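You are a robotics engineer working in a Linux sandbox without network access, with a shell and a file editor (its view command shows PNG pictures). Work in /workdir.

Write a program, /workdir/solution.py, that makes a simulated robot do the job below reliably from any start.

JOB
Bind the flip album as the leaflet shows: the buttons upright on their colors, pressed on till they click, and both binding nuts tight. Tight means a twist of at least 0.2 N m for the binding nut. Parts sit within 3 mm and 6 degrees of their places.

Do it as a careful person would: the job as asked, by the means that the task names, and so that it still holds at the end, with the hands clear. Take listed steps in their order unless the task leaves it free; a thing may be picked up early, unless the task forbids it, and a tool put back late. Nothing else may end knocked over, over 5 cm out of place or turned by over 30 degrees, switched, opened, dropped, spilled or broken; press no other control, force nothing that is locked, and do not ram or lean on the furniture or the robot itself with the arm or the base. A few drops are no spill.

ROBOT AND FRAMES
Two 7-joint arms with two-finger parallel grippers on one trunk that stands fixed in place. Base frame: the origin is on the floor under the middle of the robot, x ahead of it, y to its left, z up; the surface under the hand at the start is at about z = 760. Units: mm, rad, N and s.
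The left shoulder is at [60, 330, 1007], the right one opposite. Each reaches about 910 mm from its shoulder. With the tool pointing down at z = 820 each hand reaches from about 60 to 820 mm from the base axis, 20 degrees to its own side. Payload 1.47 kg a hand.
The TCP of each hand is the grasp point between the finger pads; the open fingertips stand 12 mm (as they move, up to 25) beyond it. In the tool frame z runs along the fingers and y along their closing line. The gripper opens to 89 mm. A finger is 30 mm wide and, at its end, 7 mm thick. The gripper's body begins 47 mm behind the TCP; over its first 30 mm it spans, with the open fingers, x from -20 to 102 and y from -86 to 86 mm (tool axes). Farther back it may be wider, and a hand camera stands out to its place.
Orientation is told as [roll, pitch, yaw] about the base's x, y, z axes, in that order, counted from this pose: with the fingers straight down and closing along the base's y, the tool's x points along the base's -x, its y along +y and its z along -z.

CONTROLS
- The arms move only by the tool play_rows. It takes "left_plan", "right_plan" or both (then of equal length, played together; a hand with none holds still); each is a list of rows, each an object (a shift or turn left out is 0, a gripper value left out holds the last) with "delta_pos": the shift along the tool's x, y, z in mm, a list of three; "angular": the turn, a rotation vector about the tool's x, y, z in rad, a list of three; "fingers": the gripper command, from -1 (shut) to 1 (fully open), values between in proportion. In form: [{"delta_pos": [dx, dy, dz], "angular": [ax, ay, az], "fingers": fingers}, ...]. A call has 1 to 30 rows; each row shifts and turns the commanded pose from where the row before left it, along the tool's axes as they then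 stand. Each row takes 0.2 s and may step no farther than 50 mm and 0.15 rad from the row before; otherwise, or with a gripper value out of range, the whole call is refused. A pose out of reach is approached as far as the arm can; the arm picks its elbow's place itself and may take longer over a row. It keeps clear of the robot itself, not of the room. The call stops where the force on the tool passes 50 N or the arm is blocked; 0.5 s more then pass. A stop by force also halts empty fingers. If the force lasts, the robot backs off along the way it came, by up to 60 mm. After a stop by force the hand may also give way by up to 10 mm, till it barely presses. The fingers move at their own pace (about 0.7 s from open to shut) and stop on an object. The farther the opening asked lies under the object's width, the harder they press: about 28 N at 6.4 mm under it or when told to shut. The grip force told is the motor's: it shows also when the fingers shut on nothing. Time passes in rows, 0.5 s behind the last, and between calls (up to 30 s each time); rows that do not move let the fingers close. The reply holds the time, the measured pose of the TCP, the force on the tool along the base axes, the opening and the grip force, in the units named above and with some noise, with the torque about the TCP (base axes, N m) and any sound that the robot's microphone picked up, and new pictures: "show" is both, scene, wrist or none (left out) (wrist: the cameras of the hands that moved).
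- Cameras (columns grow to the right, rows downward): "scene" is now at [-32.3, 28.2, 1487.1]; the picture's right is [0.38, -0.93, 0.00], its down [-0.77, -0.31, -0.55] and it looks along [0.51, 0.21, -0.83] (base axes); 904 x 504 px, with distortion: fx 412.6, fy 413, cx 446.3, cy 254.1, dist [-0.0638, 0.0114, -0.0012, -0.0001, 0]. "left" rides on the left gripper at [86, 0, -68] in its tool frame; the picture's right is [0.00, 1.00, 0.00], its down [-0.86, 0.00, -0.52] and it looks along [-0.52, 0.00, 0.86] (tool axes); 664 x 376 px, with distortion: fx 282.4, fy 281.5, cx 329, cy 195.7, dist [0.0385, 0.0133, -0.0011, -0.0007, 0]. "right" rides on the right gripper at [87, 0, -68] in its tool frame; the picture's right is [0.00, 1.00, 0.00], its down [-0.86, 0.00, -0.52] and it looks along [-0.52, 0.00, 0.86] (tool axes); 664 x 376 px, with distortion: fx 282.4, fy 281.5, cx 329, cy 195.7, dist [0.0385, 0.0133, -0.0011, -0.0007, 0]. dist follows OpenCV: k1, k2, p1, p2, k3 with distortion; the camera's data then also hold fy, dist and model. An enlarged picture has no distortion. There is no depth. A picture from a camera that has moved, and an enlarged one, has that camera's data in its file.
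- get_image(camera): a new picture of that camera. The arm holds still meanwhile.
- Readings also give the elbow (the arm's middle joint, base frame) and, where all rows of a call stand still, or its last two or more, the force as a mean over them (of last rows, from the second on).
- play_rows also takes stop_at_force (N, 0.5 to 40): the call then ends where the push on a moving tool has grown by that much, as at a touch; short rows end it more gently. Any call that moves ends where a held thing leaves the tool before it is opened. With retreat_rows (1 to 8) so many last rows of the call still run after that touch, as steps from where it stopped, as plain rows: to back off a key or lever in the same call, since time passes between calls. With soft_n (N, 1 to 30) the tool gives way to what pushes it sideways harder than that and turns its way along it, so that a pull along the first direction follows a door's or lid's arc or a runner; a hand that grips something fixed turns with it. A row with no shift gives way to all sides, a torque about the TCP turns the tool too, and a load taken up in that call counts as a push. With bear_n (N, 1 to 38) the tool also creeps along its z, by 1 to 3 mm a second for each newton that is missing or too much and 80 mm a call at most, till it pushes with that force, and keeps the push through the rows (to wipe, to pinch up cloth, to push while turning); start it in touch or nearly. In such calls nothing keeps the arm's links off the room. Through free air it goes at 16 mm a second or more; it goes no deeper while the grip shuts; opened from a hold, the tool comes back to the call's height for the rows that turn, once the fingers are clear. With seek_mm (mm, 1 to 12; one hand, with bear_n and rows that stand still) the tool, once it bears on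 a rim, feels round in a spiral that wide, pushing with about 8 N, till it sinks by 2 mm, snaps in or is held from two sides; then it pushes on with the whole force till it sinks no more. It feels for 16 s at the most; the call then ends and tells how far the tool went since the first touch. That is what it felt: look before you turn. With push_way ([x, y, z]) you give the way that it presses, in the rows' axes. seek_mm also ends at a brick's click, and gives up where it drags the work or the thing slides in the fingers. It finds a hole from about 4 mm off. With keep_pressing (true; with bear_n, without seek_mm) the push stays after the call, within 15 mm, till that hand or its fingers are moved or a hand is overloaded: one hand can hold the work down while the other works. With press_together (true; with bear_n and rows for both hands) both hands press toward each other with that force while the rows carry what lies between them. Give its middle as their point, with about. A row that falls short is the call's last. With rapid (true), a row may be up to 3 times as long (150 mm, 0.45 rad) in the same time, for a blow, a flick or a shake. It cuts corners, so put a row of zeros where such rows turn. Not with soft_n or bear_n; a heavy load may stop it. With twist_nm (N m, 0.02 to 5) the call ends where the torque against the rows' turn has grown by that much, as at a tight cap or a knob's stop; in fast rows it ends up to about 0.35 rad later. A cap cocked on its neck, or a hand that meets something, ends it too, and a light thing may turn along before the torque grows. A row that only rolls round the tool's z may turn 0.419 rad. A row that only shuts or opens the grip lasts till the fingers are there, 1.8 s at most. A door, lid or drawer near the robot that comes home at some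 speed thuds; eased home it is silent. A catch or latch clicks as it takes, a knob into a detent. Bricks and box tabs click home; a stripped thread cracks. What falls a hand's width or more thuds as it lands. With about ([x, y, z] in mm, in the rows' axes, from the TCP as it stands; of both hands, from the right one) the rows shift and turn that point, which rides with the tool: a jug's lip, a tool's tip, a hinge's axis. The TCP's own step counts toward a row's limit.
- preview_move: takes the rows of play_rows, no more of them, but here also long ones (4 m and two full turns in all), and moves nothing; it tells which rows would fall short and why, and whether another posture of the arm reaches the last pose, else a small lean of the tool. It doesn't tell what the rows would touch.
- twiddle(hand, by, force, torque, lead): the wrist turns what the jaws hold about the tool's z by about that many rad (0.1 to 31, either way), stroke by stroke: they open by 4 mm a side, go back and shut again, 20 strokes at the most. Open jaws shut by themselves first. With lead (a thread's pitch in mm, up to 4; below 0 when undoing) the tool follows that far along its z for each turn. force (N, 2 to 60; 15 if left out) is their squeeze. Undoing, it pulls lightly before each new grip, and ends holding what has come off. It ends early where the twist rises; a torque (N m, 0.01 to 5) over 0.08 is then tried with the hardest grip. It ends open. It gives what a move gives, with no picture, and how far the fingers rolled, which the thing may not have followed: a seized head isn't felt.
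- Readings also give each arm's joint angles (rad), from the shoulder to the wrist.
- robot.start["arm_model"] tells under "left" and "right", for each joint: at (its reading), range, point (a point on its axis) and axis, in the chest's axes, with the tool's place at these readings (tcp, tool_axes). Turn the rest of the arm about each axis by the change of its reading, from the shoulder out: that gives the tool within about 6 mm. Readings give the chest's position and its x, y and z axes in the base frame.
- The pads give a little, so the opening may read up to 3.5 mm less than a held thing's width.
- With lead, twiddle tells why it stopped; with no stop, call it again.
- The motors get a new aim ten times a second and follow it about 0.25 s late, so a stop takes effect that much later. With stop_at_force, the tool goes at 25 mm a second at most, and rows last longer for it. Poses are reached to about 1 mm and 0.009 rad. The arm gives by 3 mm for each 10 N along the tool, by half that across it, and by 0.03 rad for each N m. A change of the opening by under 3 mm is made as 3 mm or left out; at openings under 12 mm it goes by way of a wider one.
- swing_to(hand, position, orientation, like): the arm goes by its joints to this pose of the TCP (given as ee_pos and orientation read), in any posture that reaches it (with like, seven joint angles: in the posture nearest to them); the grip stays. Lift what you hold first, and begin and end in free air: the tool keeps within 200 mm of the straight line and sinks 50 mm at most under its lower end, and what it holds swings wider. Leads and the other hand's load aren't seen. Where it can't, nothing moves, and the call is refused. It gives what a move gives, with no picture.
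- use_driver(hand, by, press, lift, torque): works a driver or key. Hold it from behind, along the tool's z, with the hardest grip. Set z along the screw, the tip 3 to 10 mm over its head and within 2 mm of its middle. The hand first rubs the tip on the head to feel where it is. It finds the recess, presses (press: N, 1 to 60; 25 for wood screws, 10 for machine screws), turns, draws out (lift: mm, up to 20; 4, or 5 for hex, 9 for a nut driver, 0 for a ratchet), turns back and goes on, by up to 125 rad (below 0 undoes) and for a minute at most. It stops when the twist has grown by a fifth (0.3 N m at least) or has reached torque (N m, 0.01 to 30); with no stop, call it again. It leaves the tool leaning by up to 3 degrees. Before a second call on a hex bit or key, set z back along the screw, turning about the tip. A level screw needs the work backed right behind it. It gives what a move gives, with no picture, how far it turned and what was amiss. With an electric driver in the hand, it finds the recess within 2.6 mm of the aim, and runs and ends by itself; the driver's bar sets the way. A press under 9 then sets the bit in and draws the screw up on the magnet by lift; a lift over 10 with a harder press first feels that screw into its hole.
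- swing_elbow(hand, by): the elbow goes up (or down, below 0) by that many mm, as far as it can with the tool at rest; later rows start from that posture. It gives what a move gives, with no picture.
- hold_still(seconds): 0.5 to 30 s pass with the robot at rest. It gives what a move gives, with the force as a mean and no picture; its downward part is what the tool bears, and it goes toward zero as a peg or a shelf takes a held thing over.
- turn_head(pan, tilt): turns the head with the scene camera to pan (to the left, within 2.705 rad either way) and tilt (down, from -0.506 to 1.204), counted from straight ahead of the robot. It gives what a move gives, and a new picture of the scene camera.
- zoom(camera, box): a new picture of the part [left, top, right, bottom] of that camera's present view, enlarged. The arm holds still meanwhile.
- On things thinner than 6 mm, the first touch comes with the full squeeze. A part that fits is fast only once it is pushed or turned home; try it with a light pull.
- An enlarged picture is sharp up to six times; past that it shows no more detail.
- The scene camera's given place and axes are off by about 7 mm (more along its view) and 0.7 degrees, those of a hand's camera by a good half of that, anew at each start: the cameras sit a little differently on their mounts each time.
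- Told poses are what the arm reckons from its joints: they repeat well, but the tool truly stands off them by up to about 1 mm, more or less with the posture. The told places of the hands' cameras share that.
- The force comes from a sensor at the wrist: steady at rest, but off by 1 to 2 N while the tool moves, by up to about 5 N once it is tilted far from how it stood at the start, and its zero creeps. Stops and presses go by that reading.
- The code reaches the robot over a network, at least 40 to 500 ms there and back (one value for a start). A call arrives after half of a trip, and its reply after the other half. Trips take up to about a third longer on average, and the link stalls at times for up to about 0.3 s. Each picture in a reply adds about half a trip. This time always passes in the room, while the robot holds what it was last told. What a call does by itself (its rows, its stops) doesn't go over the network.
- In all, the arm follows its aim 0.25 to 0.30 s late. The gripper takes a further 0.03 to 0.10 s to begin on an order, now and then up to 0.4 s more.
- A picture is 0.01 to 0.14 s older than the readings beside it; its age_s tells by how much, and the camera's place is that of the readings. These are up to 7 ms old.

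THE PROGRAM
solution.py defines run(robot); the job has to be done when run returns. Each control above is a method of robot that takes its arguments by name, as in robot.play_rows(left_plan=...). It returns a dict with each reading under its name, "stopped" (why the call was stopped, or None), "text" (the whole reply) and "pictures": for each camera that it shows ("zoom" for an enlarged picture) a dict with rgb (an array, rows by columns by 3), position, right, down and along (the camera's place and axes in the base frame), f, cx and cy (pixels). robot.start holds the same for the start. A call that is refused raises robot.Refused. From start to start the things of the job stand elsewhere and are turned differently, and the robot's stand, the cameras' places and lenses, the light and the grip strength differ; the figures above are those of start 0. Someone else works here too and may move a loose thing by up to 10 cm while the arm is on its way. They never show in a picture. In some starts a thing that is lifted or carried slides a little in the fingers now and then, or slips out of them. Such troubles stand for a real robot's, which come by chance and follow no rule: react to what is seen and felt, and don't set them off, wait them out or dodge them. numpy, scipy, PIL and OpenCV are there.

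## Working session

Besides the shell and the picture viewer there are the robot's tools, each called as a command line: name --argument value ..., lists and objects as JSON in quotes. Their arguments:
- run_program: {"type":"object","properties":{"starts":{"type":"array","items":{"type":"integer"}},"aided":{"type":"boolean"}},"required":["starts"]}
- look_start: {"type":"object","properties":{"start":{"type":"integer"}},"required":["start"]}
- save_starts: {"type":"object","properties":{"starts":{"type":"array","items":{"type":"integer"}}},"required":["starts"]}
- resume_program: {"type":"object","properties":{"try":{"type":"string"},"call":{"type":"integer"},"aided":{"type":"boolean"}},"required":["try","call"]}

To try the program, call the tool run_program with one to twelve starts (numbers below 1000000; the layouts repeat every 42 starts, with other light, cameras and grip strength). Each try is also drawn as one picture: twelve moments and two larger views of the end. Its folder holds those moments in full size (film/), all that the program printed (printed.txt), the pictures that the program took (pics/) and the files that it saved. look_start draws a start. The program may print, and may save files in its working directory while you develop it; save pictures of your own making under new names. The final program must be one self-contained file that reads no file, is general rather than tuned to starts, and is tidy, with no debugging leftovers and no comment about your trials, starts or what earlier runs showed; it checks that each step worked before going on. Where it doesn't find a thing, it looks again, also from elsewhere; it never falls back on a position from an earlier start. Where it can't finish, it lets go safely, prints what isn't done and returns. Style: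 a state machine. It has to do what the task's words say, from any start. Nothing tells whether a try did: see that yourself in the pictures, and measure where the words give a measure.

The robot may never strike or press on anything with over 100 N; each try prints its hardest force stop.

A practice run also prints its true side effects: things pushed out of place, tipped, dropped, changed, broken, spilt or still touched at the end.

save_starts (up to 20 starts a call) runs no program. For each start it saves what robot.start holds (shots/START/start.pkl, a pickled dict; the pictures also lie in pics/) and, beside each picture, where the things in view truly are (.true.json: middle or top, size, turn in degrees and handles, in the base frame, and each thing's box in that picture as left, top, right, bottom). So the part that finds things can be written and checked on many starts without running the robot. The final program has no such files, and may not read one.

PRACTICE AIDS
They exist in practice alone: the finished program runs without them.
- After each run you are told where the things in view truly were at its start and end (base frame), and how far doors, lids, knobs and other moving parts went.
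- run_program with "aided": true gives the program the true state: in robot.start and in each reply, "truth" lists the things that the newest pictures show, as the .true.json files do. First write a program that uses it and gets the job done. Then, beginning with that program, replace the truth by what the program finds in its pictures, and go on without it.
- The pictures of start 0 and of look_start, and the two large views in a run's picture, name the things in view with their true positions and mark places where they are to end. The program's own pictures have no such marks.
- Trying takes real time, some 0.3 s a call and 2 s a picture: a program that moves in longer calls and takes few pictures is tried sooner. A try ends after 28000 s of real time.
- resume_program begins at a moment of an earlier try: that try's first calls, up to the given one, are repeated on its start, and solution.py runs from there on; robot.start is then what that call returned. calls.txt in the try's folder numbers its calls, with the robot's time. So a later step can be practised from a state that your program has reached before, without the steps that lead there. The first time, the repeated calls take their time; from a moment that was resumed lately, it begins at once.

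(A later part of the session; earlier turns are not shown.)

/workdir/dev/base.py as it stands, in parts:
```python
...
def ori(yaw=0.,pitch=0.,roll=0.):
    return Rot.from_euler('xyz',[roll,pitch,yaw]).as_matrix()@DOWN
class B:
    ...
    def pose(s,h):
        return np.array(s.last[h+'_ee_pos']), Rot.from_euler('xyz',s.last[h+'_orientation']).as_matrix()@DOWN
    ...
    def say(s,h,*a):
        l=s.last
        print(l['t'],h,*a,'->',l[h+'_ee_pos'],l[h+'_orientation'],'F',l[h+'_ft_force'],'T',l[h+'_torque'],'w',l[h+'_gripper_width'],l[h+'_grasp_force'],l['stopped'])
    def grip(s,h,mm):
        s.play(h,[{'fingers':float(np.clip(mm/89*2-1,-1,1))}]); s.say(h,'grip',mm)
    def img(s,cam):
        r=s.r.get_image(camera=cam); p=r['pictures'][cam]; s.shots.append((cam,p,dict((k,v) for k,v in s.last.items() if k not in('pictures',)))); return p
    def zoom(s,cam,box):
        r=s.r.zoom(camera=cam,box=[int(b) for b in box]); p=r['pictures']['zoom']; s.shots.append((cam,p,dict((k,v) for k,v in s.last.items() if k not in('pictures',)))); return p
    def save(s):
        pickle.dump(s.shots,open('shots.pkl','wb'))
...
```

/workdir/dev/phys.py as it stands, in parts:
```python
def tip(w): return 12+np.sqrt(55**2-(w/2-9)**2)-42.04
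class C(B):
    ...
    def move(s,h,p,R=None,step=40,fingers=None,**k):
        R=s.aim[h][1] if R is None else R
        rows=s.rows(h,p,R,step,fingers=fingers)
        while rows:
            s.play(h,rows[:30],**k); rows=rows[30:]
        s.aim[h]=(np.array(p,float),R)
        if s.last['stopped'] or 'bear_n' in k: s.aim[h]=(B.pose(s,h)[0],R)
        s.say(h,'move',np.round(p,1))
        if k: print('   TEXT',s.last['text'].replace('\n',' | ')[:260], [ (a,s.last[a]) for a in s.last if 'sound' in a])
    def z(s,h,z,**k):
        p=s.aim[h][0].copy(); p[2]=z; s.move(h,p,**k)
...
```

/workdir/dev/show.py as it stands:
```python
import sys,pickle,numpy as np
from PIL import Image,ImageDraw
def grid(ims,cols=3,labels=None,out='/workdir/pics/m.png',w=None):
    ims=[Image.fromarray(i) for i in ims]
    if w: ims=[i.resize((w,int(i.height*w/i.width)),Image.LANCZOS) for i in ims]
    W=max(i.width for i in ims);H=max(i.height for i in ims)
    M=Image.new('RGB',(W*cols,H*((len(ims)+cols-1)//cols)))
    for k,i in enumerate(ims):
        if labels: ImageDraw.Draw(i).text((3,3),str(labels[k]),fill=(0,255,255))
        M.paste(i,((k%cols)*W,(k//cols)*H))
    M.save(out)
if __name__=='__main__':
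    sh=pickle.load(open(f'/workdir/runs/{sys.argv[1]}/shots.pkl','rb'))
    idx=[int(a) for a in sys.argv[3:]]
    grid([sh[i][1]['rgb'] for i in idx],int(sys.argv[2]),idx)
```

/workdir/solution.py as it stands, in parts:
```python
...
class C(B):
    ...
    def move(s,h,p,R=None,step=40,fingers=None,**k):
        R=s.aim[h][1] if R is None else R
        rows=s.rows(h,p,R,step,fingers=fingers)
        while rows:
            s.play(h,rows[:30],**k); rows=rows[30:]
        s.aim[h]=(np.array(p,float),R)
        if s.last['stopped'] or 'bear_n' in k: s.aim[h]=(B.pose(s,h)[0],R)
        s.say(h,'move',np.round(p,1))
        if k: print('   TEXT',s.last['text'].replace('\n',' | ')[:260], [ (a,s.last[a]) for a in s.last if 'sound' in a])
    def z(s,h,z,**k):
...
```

View /workdir/pics/m.png

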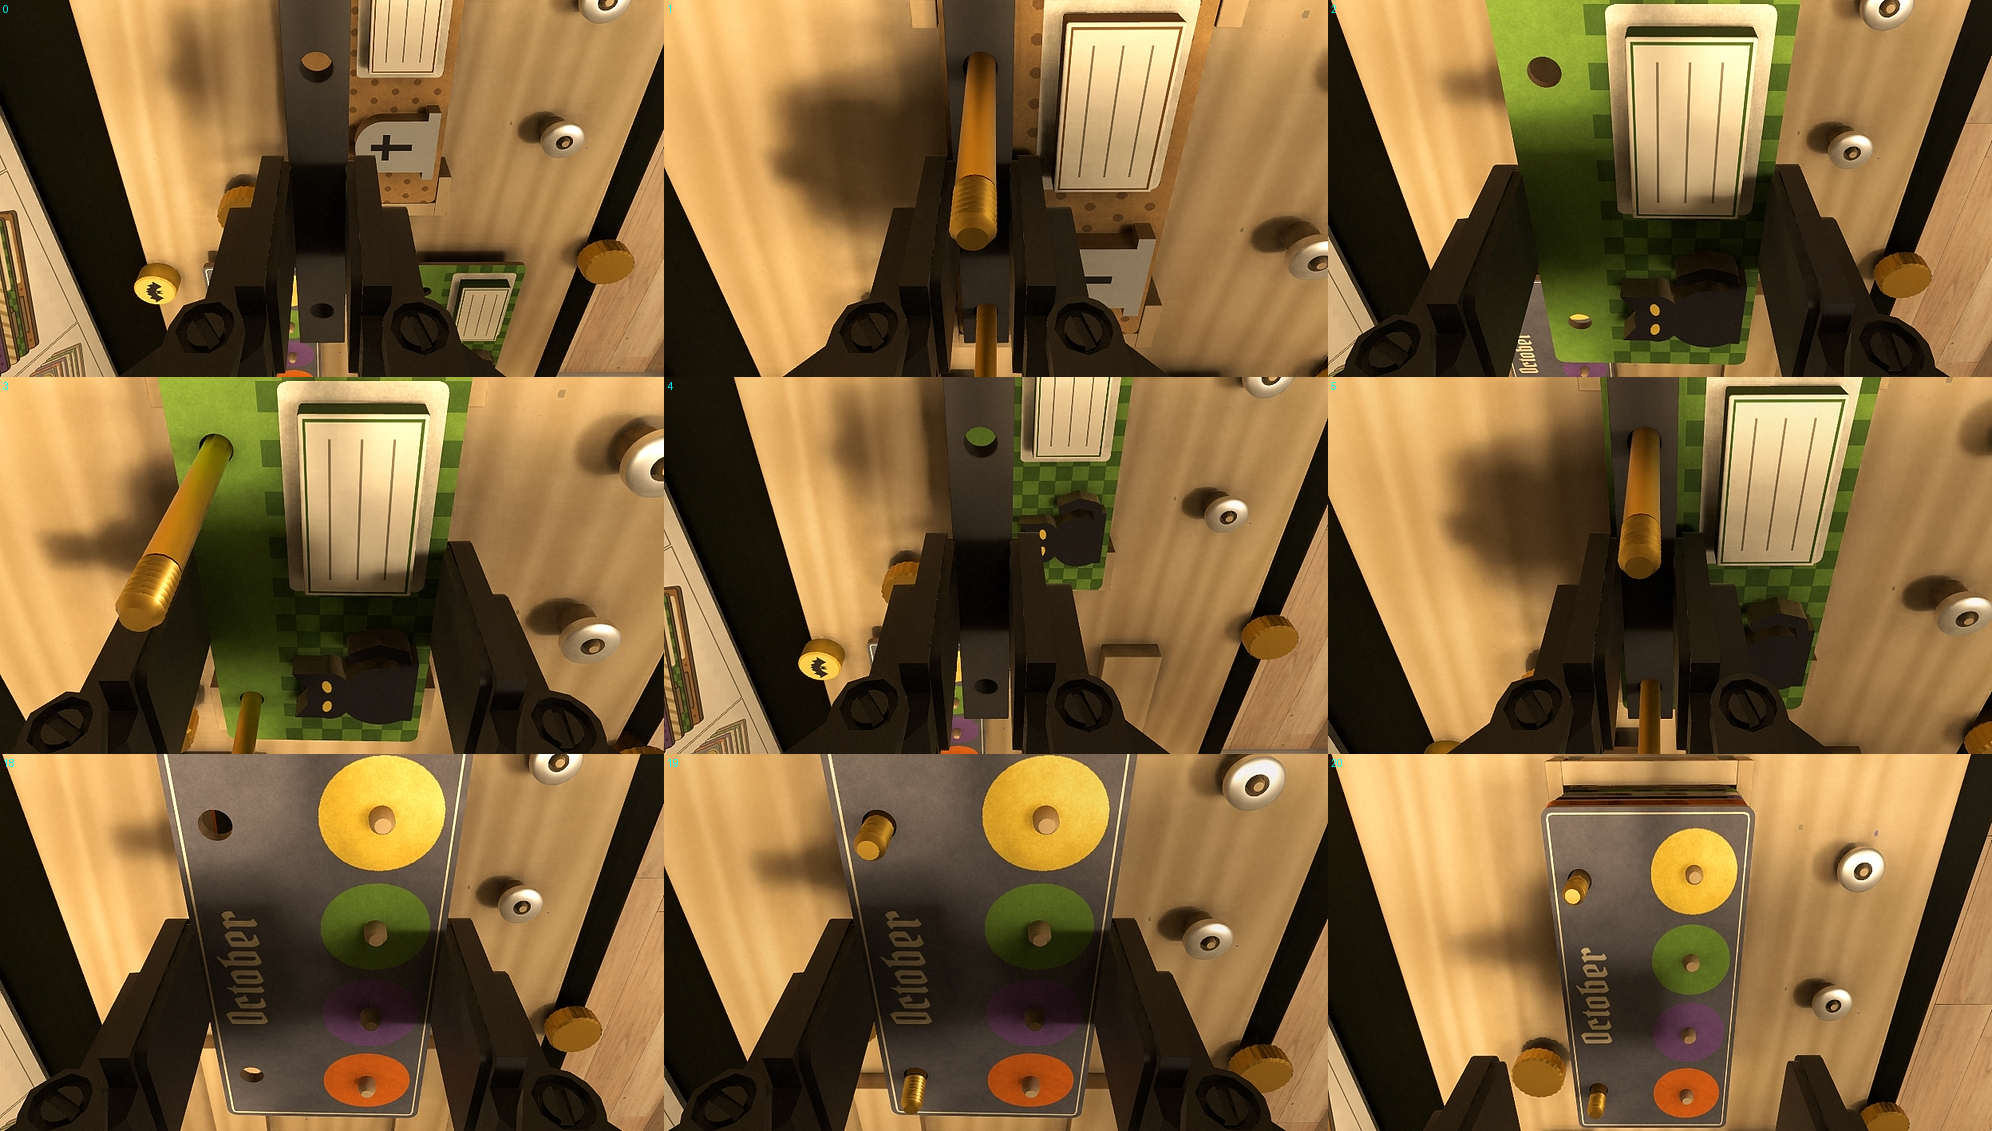

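```bash
cd /workdir; python3 - <<'EOF'
src=open('dev/phys.py').read()
src=src[:src.index('def run')]
src=src.replace("print('   TEXT',s.last['text'].replace('\\n',' | ')[:260], [ (a,s.last[a]) for a in s.last if 'sound' in a])","print('   TEXT',[l for l in s.last['text'].split('\\n') if not l.startswith(('left_','right_','chest','head','t:'))], [a for a in s.last if not a.startswith(('left','right','chest','head'))])")
src+='''
def turn(b,h,yaw):
    R=b.aim[h][1]; y0=np.arctan2(-R[1,0],-R[0,0])%(2*np.pi)
    if y0>5.9: y0-=2*np.pi
    for y in np.linspace(y0,yaw,3)[1:]: b.move(h,b.aim[h][0],ori(y))
'''
open('dev/phys0.py','w').write(src)
EOF
cat > dev/phys2.py <<'EOF'
def run(robot):
    b=C(robot); h='left'
    b.aim[h]=(np.array([475,180,885.]),ori(np.pi/2))
    top=820.6
    for name,xy,zb,pick,place,py in (('cat',(552,-6),766,250,90,166),('bat',(584,306),766,86,270,138),('ghost',(606,75),760,5,270,194)):
        print('---',name)
        turn(b,h,np.radians(pick))
        b.pick(h,xy,zb+2,22,34,np.radians(pick)); b.move(h,[462,py,885]); turn(b,h,np.radians(place))
        b.z(h,top+2+10+tip(22)); b.zoom(h,[230,200,430,313])
        b.z(h,top+2+tip(22)-2,step=2,stop_at_force=4)
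        b.z(h,top+2+tip(22)-10,step=1,stop_at_force=25)
        b.zoom(h,[230,200,430,313])
        b.grip(h,28); b.z(h,885); b.zoom(h,[130,50,530,276])
    turn(b,h,np.pi/2)
    for y,py in ((210,220),(150,140)):
        print('--- washer')
        b.pick(h,(395,y),774.5,16.8,28); b.move(h,[495,py,885]); b.z(h,838+tip(17)); b.zoom(h,[230,200,430,313])
        b.z(h,top+tip(17)-3,step=3,stop_at_force=4); b.grip(h,24); b.z(h,885)
    print('--- nut')
    b.pick(h,(531,247.4),777,24.8,36,np.radians(45)); b.move(h,[495,220,895],ori(np.pi/2))
    b.z(h,834+5+11+tip(25)); b.zoom(h,[230,200,430,313]); b.z(h,825+11+tip(25),step=2,stop_at_force=4); b.zoom(h,[230,200,430,313])
    b.save()
EOF
cat dev/base.py dev/phys0.py dev/phys2.py > solution.py
```

```text
(no output)
```

resume_program --try "009_start0" --call 142 --aided true

```text
start 0: the program ran to its end; ended at 362 s after 100 calls; force stops 0; side effects: al nut0 is still touched; picture: runs/010_start0/film.png
truly, at the start (base frame, mm): spacer strip middle [387.0, -140.0, 778.0], turned -90.0 degrees; green album page middle [423.0, 345.0, 779.0], turned -90.0 degrees; spacer strip middle [431.0, -140.0, 778.0], turned -90.0 degrees; cream album page middle [527.0, 500.0, 779.0], turned -90.0 degrees; spacer strip middle [475.0, -140.0, 778.0], turned -90.0 degrees; purple album page middle [423.0, 15.0, 779.0], turned -90.0 degrees; spacer strip middle [519.0, -140.0, 778.0], turned -90.0 degrees; orange album page middle [423.0, 500.0, 779.0], turned -90.0 degrees; spacer strip middle [563.0, -140.0, 778.0], turned -90.0 degrees; album front cover middle [527.0, 345.0, 778.0], turned -90.0 degrees; washer middle [395.0, 210.0, 776.0], turned -90.0 degrees; washer middle [395.0,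 150.0, 776.0], turned -90.0 degrees; pumpkin button middle [354.0, 18.0, 769.0], turned -111.0 degrees; ghost button middle [606.0, 75.0, 765.0], turned 5.0 degrees; cat button middle [552.0, -6.0, 771.0], turned 70.0 degrees; bat button middle [584.0, 306.0, 771.0], turned 86.0 degrees
truly, at the end (base frame, mm): spacer strip middle [496.0, 178.0, 784.0], turned -90.0 degrees; green album page middle [476.0, 178.0, 791.0], turned -91.0 degrees; spacer strip middle [496.0, 178.0, 792.0], turned -91.0 degrees; cream album page middle [476.0, 178.0, 799.0], turned -91.0 degrees; spacer strip middle [496.0, 179.0, 799.0], turned -91.0 degrees; purple album page middle [476.0, 178.0, 806.0], turned -91.0 degrees; spacer strip middle [496.0, 179.0, 807.0], turned -91.0 degrees; orange album page middle [476.0, 178.0, 814.0], turned -90.0 degrees; spacer strip middle [496.0, 179.0, 815.0], turned -90.0 degrees; album front cover middle [476.0, 179.0, 822.0], turned -90.0 degrees; washer middle [496.0, 218.0, 823.0], turned -96.0 degrees; washer middle [496.0, 139.0, 823.0], turned -90.0 degrees; pumpkin button middle [354.0, 18.0, 769.0], turned -111.0 degrees; ghost button middle [463.0, 193.0, 826.0], turned -89.0 degrees; cat button middle [463.0, 165.0, 826.0], turned -90.0 degrees; bat button middle [463.0, 137.0, 826.0], turned -89.0 degrees
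 commanded pose now lies on the row's line, as far along as the tool got
   TEXT ["left joints allow a turn about the tool's z of: [1.92, -4.363]", "stopped in row 7 (left hand): the force on the tool changed by as much as was asked; the commanded pose now lies on the row's line, as far along as the tool got"] ['stopped', 'text', 't', 'stopped in row 7 (left hand)', 'truth', 'pictures']
345.2 left grip 24 -> [495.7, 140.4, 847.0] [0.002, 0.002, 1.572] F [1.9, -0.2, 2.8] T [0.09, 0.02, 0.0] w 23.6 0.0 None
346.2 left move [495.2 140.4 885. ] -> [494.8, 140.1, 884.9] [0.0, 0.002, 1.572] F [0.5, -0.5, 1.0] T [0.09, 0.07, 0.0] w 24.0 0.1 None
--- nut
347.2 left move [495.2 140.4 885. ] -> [495.2, 140.4, 885.0] [0.002, 0.002, 1.572] F [0.4, -0.4, 0.8] T [0.08, 0.05, -0.01] w 24.0 0.0 None
349.1 left move [531.  247.4 885. ] -> [530.5, 247.5, 884.8] [0.0, 0.004, 0.787] F [0.1, -0.4, 1.0] T [0.07, 0.01, -0.01] w 36.0 0.2 None
350.4 left move [531.  247.4 826.9] -> [530.5, 247.6, 827.2] [0.0, 0.002, 0.793] F [0.4, -0.1, 0.8] T [0.03, 0.05, 0.0] w 36.0 0.1 None
351.7 left move [531.  247.4 801.9] -> [530.6, 247.4, 801.5] [0.0, 0.003, 0.79] F [-0.3, -0.6, 1.2] T [0.1, -0.05, -0.01] w 36.0 0.0 None
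353.5 left grip 17.8 -> [530.6, 247.9, 801.8] [-0.002, -0.002, 0.79] F [2.1, 1.2, 0.7] T [0.07, -0.07, -0.03] w 25.2 27.4 None
354.7 left move [531.  247.4 816.9] -> [530.1, 247.3, 816.3] [0.0, 0.002, 0.79] F [0.0, -0.3, 0.4] T [0.05, 0.01, -0.01] w 25.2 27.3 None
355.9 left move [531.  247.4 885. ] -> [530.1, 247.8, 885.1] [0.0, 0.002, 0.79] F [-0.3, -0.3, -0.1] T [0.07, -0.04, -0.02] w 25.2 27.4 None
357.9 left move [495 220 895] -> [494.0, 219.7, 896.0] [0.002, 0.0, 1.569] F [0.1, -0.2, 0.4] T [0.04, 0.01, -0.02] w 25.2 27.0 None
358.9 left move [495.  220.  874.8] -> [494.6, 220.1, 875.3] [0.002, 0.0, 1.576] F [0.7, 0.1, 0.0] T [-0.01, 0.08, -0.01] w 25.2 26.9 None
361.6 left move [495.  220.  860.8] -> [495.5, 220.1, 866.9] [0.003, 0.002, 1.576] F [0.8, -0.1, 0.9] T [0.02, 0.09, -0.01] w 24.8 26.8 stopped in row 7 (left hand): the force on the tool changed by as much as was asked; the commanded pose now lies on the row's line, as far along as the tool got
   TEXT ["left joints allow a turn about the tool's z of: [1.745, -4.363]", "stopped in row 7 (left hand): the force on the tool changed by as much as was asked; the commanded pose now lies on the row's line, as far along as the tool got"] ['stopped', 'text', 't', 'stopped in row 7 (left hand)', 'truth', 'pictures']
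```

```bash
cd /workdir; cut -c1-175 runs/010_start0/printed.txt | grep -v " 885.*None" | sed 's/left //; s/the force on the tool changed.*//' | head -64;  python3 dev/show.py 010_start0 3 0 1 2 3 4 8 9 11 12
```

```text
--- cat
213.2 move [552.   -6.  817.9] -> [552.5, -4.6, 820.4] [-0.002, 0.002, -1.918] F [0.1, 0.3, 0.5] T [-0.04, 0.0, -0.02] w 34.0 0.2 None
214.7 move [552.   -6.  792.9] -> [551.9, -4.6, 794.7] [-0.002, 0.002, -1.918] F [-0.2, -0.1, 0.4] T [0.03, -0.03, -0.01] w 34.0 0.0 None
216.8 grip 15 -> [552.0, -4.4, 794.9] [-0.002, 0.002, -1.918] F [-0.3, -0.1, 0.6] T [0.04, -0.03, -0.01] w 22.0 26.7 None
218.0 move [552.   -6.  807.9] -> [552.0, -4.8, 809.4] [0.0, 0.002, -1.918] F [-0.1, -0.2, 0.2] T [0.03, -0.02, -0.01] w 22.0 26.9 None
227.7 move [462.  166.  857.5] -> [461.4, 167.2, 859.1] [-0.002, 0.002, 1.574] F [-0.1, 0.0, 0.0] T [0.0, -0.02, -0.01] w 22.0 26.7 None
229.8 move [462.  166.  845.5] -> [461.8, 167.3, 853.7] [-0.004, 0.002, 1.574] F [-0.2, -0.2, 1.2] T [0.02, -0.05, -0.01] w 22.0 26.3 stopped in row 5 (left hand): the fo
   TEXT ["joints allow a turn about the tool's z of: [1.745, -4.189]", "stopped in row 5 (left hand): 
234.2 move [461.8 167.3 837.5] -> [462.5, 165.8, 849.5] [-0.004, 0.004, 1.573] F [-0.5, -1.6, 1.2] T [-0.02, -0.03, -0.02] w 22.0 27.2 stopped in row 17 (left hand): the 
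   TEXT ["joints allow a turn about the tool's z of: [1.745, -4.189]", 'heard: snap', "stopped in row 17 (left hand): 
235.7 grip 28 -> [462.1, 167.4, 849.2] [-0.004, 0.003, 1.574] F [-0.1, -0.1, 0.4] T [0.03, -0.01, -0.01] w 27.6 0.0 None
--- bat
242.9 move [584.  306.  817.9] -> [584.0, 307.7, 817.4] [-0.002, 0.003, 1.504] F [0.4, -0.2, 0.5] T [0.02, 0.04, -0.01] w 33.6 0.1 None
244.3 move [584.  306.  792.9] -> [582.8, 307.8, 791.9] [-0.002, 0.004, 1.503] F [0.1, 0.0, 0.6] T [0.01, 0.01, -0.01] w 33.6 0.2 None
246.3 grip 15 -> [582.9, 307.9, 792.2] [-0.004, 0.004, 1.503] F [0.2, 0.0, 0.5] T [0.02, 0.03, -0.01] w 22.4 27.4 None
247.5 move [584.  306.  807.9] -> [582.6, 308.0, 807.5] [-0.003, 0.004, 1.504] F [-0.1, -0.1, 0.4] T [0.03, -0.02, -0.02] w 22.4 27.6 None
258.3 move [462.  138.  857.5] -> [461.6, 139.3, 856.5] [0.001, -0.002, -1.565] F [0.3, 0.2, 0.1] T [-0.02, 0.04, 0.0] w 22.4 27.6 None
260.9 move [462.  138.  845.5] -> [461.3, 138.2, 847.8] [0.003, -0.003, -1.565] F [1.0, -2.7, 1.8] T [-0.01, 0.05, 0.0] w 22.4 27.4 stopped in row 6 (left hand): the forc
   TEXT ["joints allow a turn about the tool's z of: [5.061, -1.047]", "stopped in row 6 (left hand): 
263.9 move [461.3 138.2 837.5] -> [461.6, 137.4, 845.2] [0.007, -0.002, -1.564] F [-4.3, -1.1, 15.8] T [0.11, 0.15, 0.07] w 22.0 27.0 None
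   TEXT ["joints allow a turn about the tool's z of: [5.061, -1.047]", 'heard: snap'] ['stopped', 'text', 't', 'heard', 'truth', 'pictures']
266.3 grip 28 -> [461.6, 137.9, 846.2] [0.007, -0.002, -1.564] F [0.2, 0.1, 0.9] T [0.03, 0.06, 0.0] w 28.0 0.1 None
--- ghost
280.1 move [606.   75.  811.9] -> [606.5, 76.4, 811.9] [-0.004, 0.002, 0.091] F [0.1, 0.1, 0.4] T [-0.01, 0.01, -0.01] w 34.0 0.0 None
281.5 move [606.   75.  786.9] -> [607.2, 76.6, 790.3] [-0.002, 0.002, 0.092] F [-1.6, 1.0, 6.2] T [0.15, 0.21, 0.01] w 34.4 1.1 None
283.4 grip 15 -> [606.5, 76.6, 787.1] [-0.002, 0.002, 0.091] F [0.3, 0.1, 0.0] T [0.0, 0.03, -0.01] w 22.0 27.4 None
284.6 move [606.   75.  801.9] -> [606.3, 76.6, 802.2] [-0.002, 0.002, 0.091] F [-0.1, 0.0, 0.3] T [0.01, -0.02, -0.02] w 22.0 27.2 None
297.1 move [462.  194.  857.5] -> [461.9, 195.2, 858.1] [0.002, 0.002, -1.569] F [0.3, -0.4, 0.2] T [0.08, 0.04, -0.01] w 22.0 26.8 None
299.7 move [462.  194.  845.5] -> [462.7, 194.5, 849.2] [0.002, 0.002, -1.569] F [0.5, 0.1, 1.8] T [-0.02, 0.07, 0.0] w 22.0 27.2 stopped in row 6 (left hand): the force 
   TEXT ["joints allow a turn about the tool's z of: [4.887, -1.047]", "stopped in row 6 (left hand): 
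302.9 move [462.7 194.5 837.5] -> [462.8, 194.2, 845.7] [0.007, 0.0, -1.569] F [-7.2, 1.3, 19.0] T [-0.02, 0.16, 0.03] w 22.0 27.0 None
   TEXT ["joints allow a turn about the tool's z of: [4.887, -1.047]", 'heard: snap'] ['stopped', 'text', 't', 'heard', 'truth', 'pictures']
305.2 grip 28 -> [462.6, 194.1, 846.3] [0.005, 0.0, -1.569] F [0.4, 0.2, 0.4] T [-0.01, 0.05, -0.01] w 28.0 0.0 None
--- washer
316.7 move [395.  210.  824.5] -> [394.4, 210.1, 823.2] [0.002, 0.002, 1.572] F [0.1, -0.2, 0.8] T [0.04, 0.02, -0.02] w 28.0 0.1 None
318.3 move [395.  210.  799.5] -> [393.9, 209.8, 798.4] [0.002, 0.002, 1.572] F [0.3, -0.6, 0.4] T [0.1, 0.05, -0.01] w 28.0 0.1 None
319.7 grip 9.8 -> [394.0, 210.0, 798.6] [0.0, 0.002, 1.572] F [0.5, -0.8, 0.5] T [0.12, 0.05, 0.0] w 16.8 16.8 None
320.9 move [395.  210.  814.5] -> [394.8, 210.3, 813.5] [0.0, 0.002, 1.574] F [0.4, -0.1, 0.4] T [0.02, 0.05, -0.01] w 16.8 17.6 None
324.6 move [495. 220. 863.] -> [494.0, 220.2, 862.1] [0.002, 0.002, 1.572] F [0.1, -0.4, 0.6] T [0.08, 0.01, -0.01] w 16.8 17.1 None
327.2 move [495.  220.  842.6] -> [494.6, 220.1, 846.5] [0.0, 0.002, 1.572] F [0.2, -0.1, 1.5] T [0.02, 0.04, 0.0] w 16.8 16.9 stopped in row 7 (left hand): the force on 
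   TEXT ["joints allow a turn about the tool's z of: [1.745, -4.363]", "stopped in row 7 (left hand): 
328.4 grip 24 -> [494.6, 220.1, 846.5] [0.002, 0.002, 1.572] F [0.3, -0.1, 0.8] T [0.04, 0.05, 0.0] w 24.0 0.1 None
--- washer
333.1 move [395.  150.  824.5] -> [395.0, 149.5, 824.2] [0.002, 0.0, 1.572] F [0.4, -0.2, 0.8] T [0.04, 0.06, 0.0] w 28.0 0.0 None
334.5 move [395.  150.  799.5] -> [394.5, 150.3, 799.5] [0.002, 0.002, 1.572] F [0.4, -0.6, 0.4] T [0.1, 0.04, -0.01] w 28.0 0.0 None
336.5 grip 9.8 -> [394.6, 150.2, 799.4] [0.002, 0.002, 1.572] F [0.3, -0.5, 0.7] T [0.09, 0.04, 0.0] w 16.8 28.0 None
337.6 move [395.  150.  814.5] -> [394.4, 150.2, 814.2] [0.0, 0.002, 1.572] F [0.1, -0.1, 0.1] T [0.02, 0.01, -0.02] w 16.8 27.4 None
341.3 move [495. 140. 863.] -> [494.9, 139.8, 863.1] [0.002, 0.002, 1.572] F [0.6, -0.1, 0.9] T [0.02, 0.09, -0.01] w 16.8 28.0 None
344.0 move [495.  140.  842.6] -> [495.2, 140.4, 846.0] [0.002, 0.002, 1.572] F [-0.5, -0.1, 1.5] T [0.06, -0.04, 0.0] w 16.8 28.2 stopped in row 7 (left hand): the force
   TEXT ["joints allow a turn about the tool's z of: [1.92, -4.363]", "stopped in row 7 (left hand): 
345.2 grip 24 -> [495.7, 140.4, 847.0] [0.002, 0.002, 1.572] F [1.9, -0.2, 2.8] T [0.09, 0.02, 0.0] w 23.6 0.0 None
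--- nut
350.4 move [531.  247.4 826.9] -> [530.5, 247.6, 827.2] [0.0, 0.002, 0.793] F [0.4, -0.1, 0.8] T [0.03, 0.05, 0.0] w 36.0 0.1 None
351.7 move [531.  247.4 801.9] -> [530.6, 247.4, 801.5] [0.0, 0.003, 0.79] F [-0.3, -0.6, 1.2] T [0.1, -0.05, -0.01] w 36.0 0.0 None
353.5 grip 17.8 -> [530.6, 247.9, 801.8] [-0.002, -0.002, 0.79] F [2.1, 1.2, 0.7] T [0.07, -0.07, -0.03] w 25.2 27.4 None
354.7 move [531.  247.4 816.9] -> [530.1, 247.3, 816.3] [0.0, 0.002, 0.79] F [0.0, -0.3, 0.4] T [0.05, 0.01, -0.01] w 25.2 27.3 None
357.9 move [495 220 895] -> [494.0, 219.7, 896.0] [0.002, 0.0, 1.569] F [0.1, -0.2, 0.4] T [0.04, 0.01, -0.02] w 25.2 27.0 None
358.9 move [495.  220.  874.8] -> [494.6, 220.1, 875.3] [0.002, 0.0, 1.576] F [0.7, 0.1, 0.0] T [-0.01, 0.08, -0.01] w 25.2 26.9 None
361.6 move [495.  220.  860.8] -> [495.5, 220.1, 866.9] [0.003, 0.002, 1.576] F [0.8, -0.1, 0.9] T [0.02, 0.09, -0.01] w 24.8 26.8 stopped in row 7 (left hand): the force
   TEXT ["joints allow a turn about the tool's z of: [1.745, -4.363]", "stopped in row 7 (left hand): 
```

View /workdir/pics/m.png

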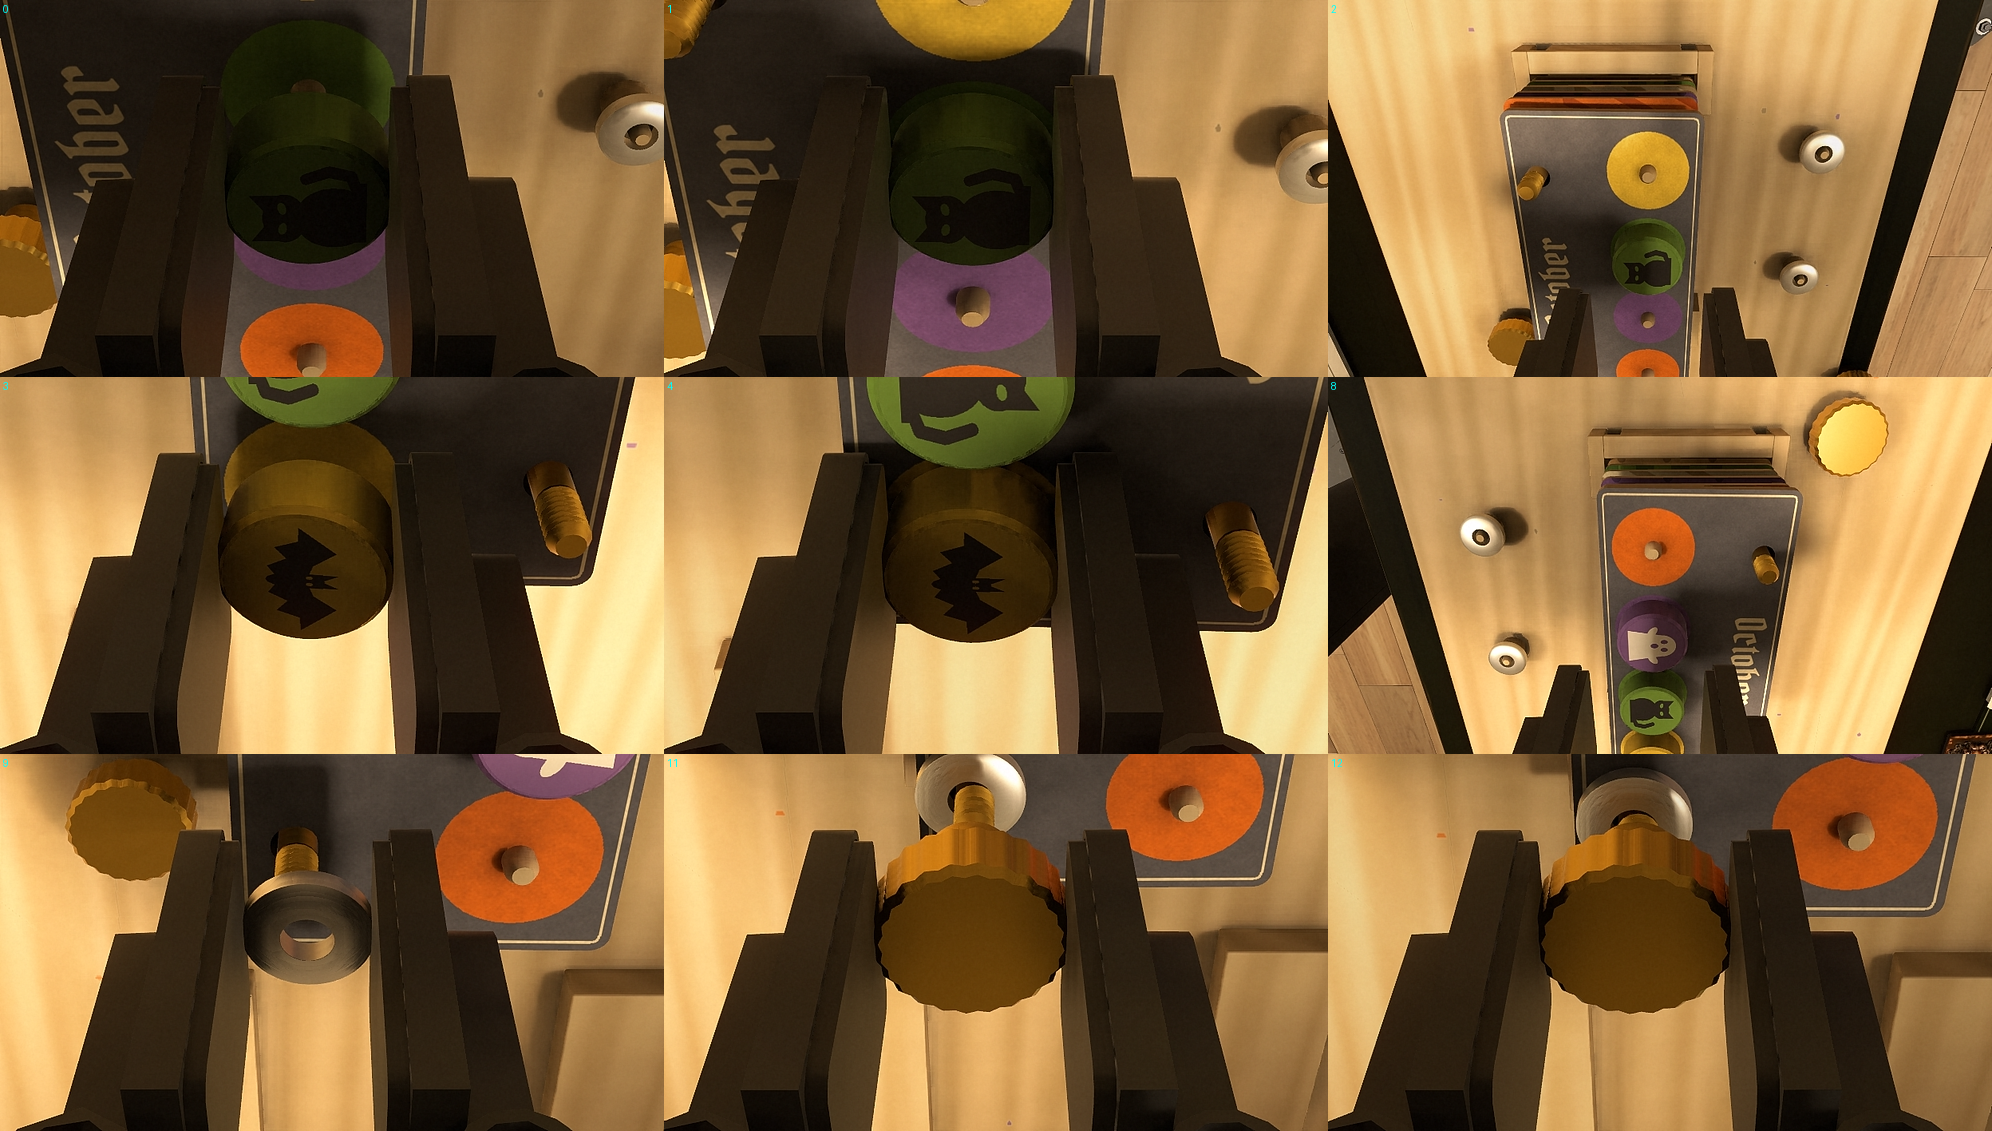

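```bash
cd /workdir; tail -3 runs/010_start0/calls.txt; cat > dev/phys3.py <<'EOF'
def run(robot):
    b=C(robot); h='left'
    print(robot.start['text'])
    def tw(**k):
        b.last=robot.twiddle(hand=h,**k); b.say(h,'twiddle',k)
        print('   TEXT',[l for l in b.last['text'].split('\n') if not l.startswith(('left_','right_','chest','head','t:'))], [(a,b.last[a]) for a in b.last if not a.startswith(('left','right','chest','head','text','truth','pictures'))])
        b.zoom(h,[230,200,430,313])
    tw(by=6.28,lead=1.0,force=15)
    tw(by=12.56,lead=1.0,force=15)
    tw(by=31,lead=1.0,force=15,torque=0.35)
    tw(by=31,lead=1.0,force=15,torque=0.35)
    b.save()
EOF
cat dev/base.py dev/phys0.py dev/phys3.py > solution.py
```

```text
240 359.3 s zoom
241 361.6 s play_rows
242 361.8 s zoom
```

resume_program --try "010_start0" --call 242 --aided true

```text
start 0: the program ran to its end; ended at 527 s after 8 calls; force stops 0; side effects: none; picture: runs/011_start0/film.png
truly, at the start (base frame, mm): spacer strip middle [387.0, -140.0, 778.0], turned -90.0 degrees; green album page middle [423.0, 345.0, 779.0], turned -90.0 degrees; spacer strip middle [431.0, -140.0, 778.0], turned -90.0 degrees; cream album page middle [527.0, 500.0, 779.0], turned -90.0 degrees; spacer strip middle [475.0, -140.0, 778.0], turned -90.0 degrees; purple album page middle [423.0, 15.0, 779.0], turned -90.0 degrees; spacer strip middle [519.0, -140.0, 778.0], turned -90.0 degrees; orange album page middle [423.0, 500.0, 779.0], turned -90.0 degrees; spacer strip middle [563.0, -140.0, 778.0], turned -90.0 degrees; album front cover middle [527.0, 345.0, 778.0], turned -90.0 degrees; washer middle [395.0, 210.0, 776.0], turned -90.0 degrees; washer middle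 [395.0, 150.0, 776.0], turned -90.0 degrees; pumpkin button middle [354.0, 18.0, 769.0], turned -111.0 degrees; ghost button middle [606.0, 75.0, 765.0], turned 5.0 degrees; cat button middle [552.0, -6.0, 771.0], turned 70.0 degrees; bat button middle [584.0, 306.0, 771.0], turned 86.0 degrees
truly, at the end (base frame, mm): green album page middle [475.0, 179.0, 791.0], turned -90.0 degrees; cream album page middle [475.0, 179.0, 799.0], turned -90.0 degrees; purple album page middle [475.0, 179.0, 807.0], turned -90.0 degrees; orange album page middle [475.0, 179.0, 815.0], turned -90.0 degrees; album front cover middle [475.0, 179.0, 822.0], turned -90.0 degrees; washer middle [495.0, 219.0, 823.0], turned -96.0 degrees; washer middle [495.0, 139.0, 824.0], turned -93.0 degrees; pumpkin button middle [354.0, 18.0, 769.0], turned -111.0 degrees; ghost button middle [462.0, 193.0, 827.0], turned -89.0 degrees; cat button middle [462.0, 165.0, 827.0], turned -90.0 degrees; bat button middle [462.0, 137.0, 827.0], turned -89.0 degrees; binding nut middle [495.0, 219.0, 834.0], turned 78.0 degrees; binding nut middle [353.0, 287.0, 769.0], turned 131.0 degrees; album back cover middle [475.0, 179.0, 806.0], turned -90.0 degrees; album parts board middle [475.0, 179.0, 770.0], turned -90.0 degrees; album leaflet middle [728.0, 264.0, 895.0], turned -89.0 degrees
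truly, parts that move: pack flap turns from 0 (shut) to 90 (open) degrees: -0 at the start, -0 to -0 on the way, -0 at the end
3.34 times; it has an f, cx and cy of its own
389.4 left twiddle {'by': 6.28, 'lead': 1.0, 'force': 15} -> [494.8, 219.4, 867.1] [-0.006, -0.002, 1.574] F [0.2, 0.0, 0.4] T [0.01, 0.02, -0.01] w 37.6 0.0 None
   TEXT ['fingers rolled: 6.283', 'strokes: 3'] [('stopped', None), ('t', 389.4), ('fingers rolled', 6.283), ('strokes', 3)]
439.1 left twiddle {'by': 12.56, 'lead': 1.0, 'force': 15} -> [495.2, 220.1, 865.5] [-0.016, -0.005, 1.585] F [0.2, -0.6, 0.3] T [0.09, 0.02, -0.01] w 37.6 0.0 None
   TEXT ['fingers rolled: 12.566', 'strokes: 5'] [('stopped', None), ('t', 439.1), ('fingers rolled', 12.566), ('strokes', 5)]
501.1 left twiddle {'by': 31, 'lead': 1.0, 'force': 15, 'torque': 0.35} -> [493.0, 220.4, 863.8] [-0.019, -0.019, 0.19] F [0.6, 0.0, 0.6] T [0.0, 0.08, -0.02] w 37.6 0.0 None
   TEXT ['fingers rolled: 17.104', 'strokes: 6'] [('stopped', None), ('t', 501.1), ('fingers rolled', 17.104), ('strokes', 6)]
526.7 left twiddle {'by': 31, 'lead': 1.0, 'force': 15, 'torque': 0.35} -> [493.8, 219.7, 865.3] [-0.026, 0.002, 1.082] F [0.1, 0.2, 0.4] T [-0.02, 0.01, -0.02] w 36.4 0.0 the twist at the wrist rose to the torque asked for
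   TEXT ['fingers rolled: 2.391', 'strokes: 3', 'stopped: the twist at the wrist rose to the torque asked for'] [('stopped', 'the twist at the wrist rose to the torque asked for'), ('t', 526.7), ('fingers rolled', 2.391), ('strokes', 3)]
```

```bash
cd /workdir; cut -c1-700 runs/011_start0/printed.txt;  python3 dev/show.py 011_start0 2 0 1 2 3
```

```text
3.34 times; it has an f, cx and cy of its own
389.4 left twiddle {'by': 6.28, 'lead': 1.0, 'force': 15} -> [494.8, 219.4, 867.1] [-0.006, -0.002, 1.574] F [0.2, 0.0, 0.4] T [0.01, 0.02, -0.01] w 37.6 0.0 None
   TEXT ['fingers rolled: 6.283', 'strokes: 3'] [('stopped', None), ('t', 389.4), ('fingers rolled', 6.283), ('strokes', 3)]
439.1 left twiddle {'by': 12.56, 'lead': 1.0, 'force': 15} -> [495.2, 220.1, 865.5] [-0.016, -0.005, 1.585] F [0.2, -0.6, 0.3] T [0.09, 0.02, -0.01] w 37.6 0.0 None
   TEXT ['fingers rolled: 12.566', 'strokes: 5'] [('stopped', None), ('t', 439.1), ('fingers rolled', 12.566), ('strokes', 5)]
501.1 left twiddle {'by': 31, 'lead': 1.0, 'force': 15, 'torque': 0.35} -> [493.0, 220.4, 863.8] [-0.019, -0.019, 0.19] F [0.6, 0.0, 0.6] T [0.0, 0.08, -0.02] w 37.6 0.0 None
   TEXT ['fingers rolled: 17.104', 'strokes: 6'] [('stopped', None), ('t', 501.1), ('fingers rolled', 17.104), ('strokes', 6)]
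526.7 left twiddle {'by': 31, 'lead': 1.0, 'force': 15, 'torque': 0.35} -> [493.8, 219.7, 865.3] [-0.026, 0.002, 1.082] F [0.1, 0.2, 0.4] T [-0.02, 0.01, -0.02] w 36.4 0.0 the twist at the wrist rose to the torque asked for
   TEXT ['fingers rolled: 2.391', 'strokes: 3', 'stopped: the twist at the wrist rose to the torque asked for'] [('stopped', 'the twist at the wrist rose to the torque asked for'), ('t', 526.7), ('fingers rolled', 2.391), ('strokes', 3)]
```

View /workdir/pics/m.png

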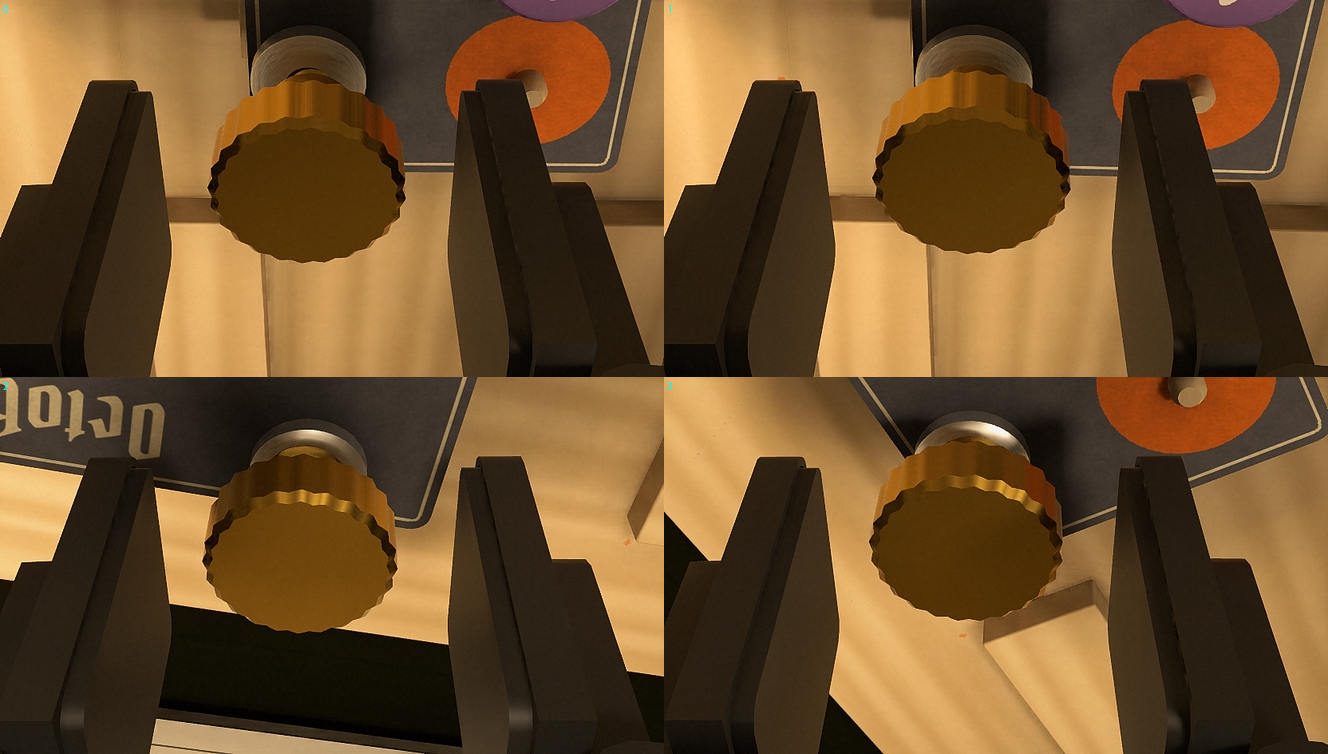

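```bash
cd /workdir; cat > dev/phys4.py <<'EOF'
def run(robot):
    b=C(robot); B.say=lambda *a:None
    things=[dict(t) for t in robot.start['truth']]
    pickle.dump(things,open('truth.pkl','wb'))
    b.move('right',[330,-540,1060],ori(0)); b.move('left',[330,540,1060],ori(0))
    def see(h,name,near):
        r=robot.play_rows(**{h+'_plan':[{}]},show='wrist'); b.last=r
        c=[t for t in r['truth'] if t['name']==name]
        if not c: return None
        return min(c,key=lambda t:np.linalg.norm(np.array(t['centre'])-near))
    cur=None
    things.sort(key=lambda t:-t['centre'][1])
    for t in things:
        n=t['name']; c=np.array(t['centre'])
        if t['tilt']>3: continue
        h='left' if c[1]>0 else 'right'; sg=1 if h=='left' else -1
        if cur and cur!=h: b.z(cur,950); b.move(cur,[330,-540*sg,1060],ori(0))
        if cur!=h: b.move(h,[c[0],c[1],950],ori(sg*1.57))
        cur=h
        w,op,zt={'spac':(14,26,776),'wash':(16.8,28,774.5)}.get(n[:4],(22,32,c[2]-2) if 'button' in n else (58,68,773))
        if 'button' in n and (c[2]<768): zt=767
        R=ori(sg*np.pi/2)
        b.move(h,[c[0],c[1],885],R,fingers=op/44.5-1)
        u=see(h,n,c)
        if u is None or np.linalg.norm(np.array(u['centre'])-c)>1.5:
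            print('MOVED',n,c,u and (u['centre'],u['yaw'],u['tilt']),b.last['t']); b.img(h); continue
        P=np.array([c[0],c[1],zt+tip(w)]); b.move(h,P+[0,0,20]); b.move(h,P,step=10,stop_at_force=6)
        if b.last['stopped']:
            u=see(h,n,c); print('blocked',n,c,u and u['centre']); b.z(h,885); continue
        b.grip(h,w-7); w0=b.last[h+'_gripper_width']; p0=B.pose(b,h)[0]
        log=[]; bad=False
        for k,q in enumerate([P+[0,0,15],[P[0],P[1],885],[P[0]-60,P[1]+100*sg,885],[P[0],P[1],885],P+[0,0,12]]):
            b.move(h,q); 
            if b.last['stopped']: print('   STOP',b.last['stopped'][:150])
            if k in(1,3) or b.last['stopped']:
                u=see(h,n,c+B.pose(b,h)[0]-p0)
                d=None if u is None else np.round(np.array(u['centre'])-c-(B.pose(b,h)[0]-p0),1)
                log.append((k,d,u and u['yaw']-t['yaw'],u and u['tilt'],b.last[h+'_gripper_width']))
                if d is None or np.abs(d).max()>1.6 or abs(u['yaw']-t['yaw'])>2 or u['tilt']>2: bad=True
                if b.last[h+'_gripper_width']<w-3: break
        if bad: print('SLIP',n,b.last['t'],log,b.last.get('heard')); b.img(h)
        if b.last[h+'_gripper_width']>w-3: b.move(h,P,step=3,stop_at_force=4)
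        b.grip(h,op); b.z(h,885)
    b.save()
EOF
sed -i "s/        if k: print('   TEXT'/        if 0: print('   TEXT'/" dev/phys0.py; cat dev/base.py dev/phys0.py dev/phys4.py > solution.py
```

```text
(no output)
```

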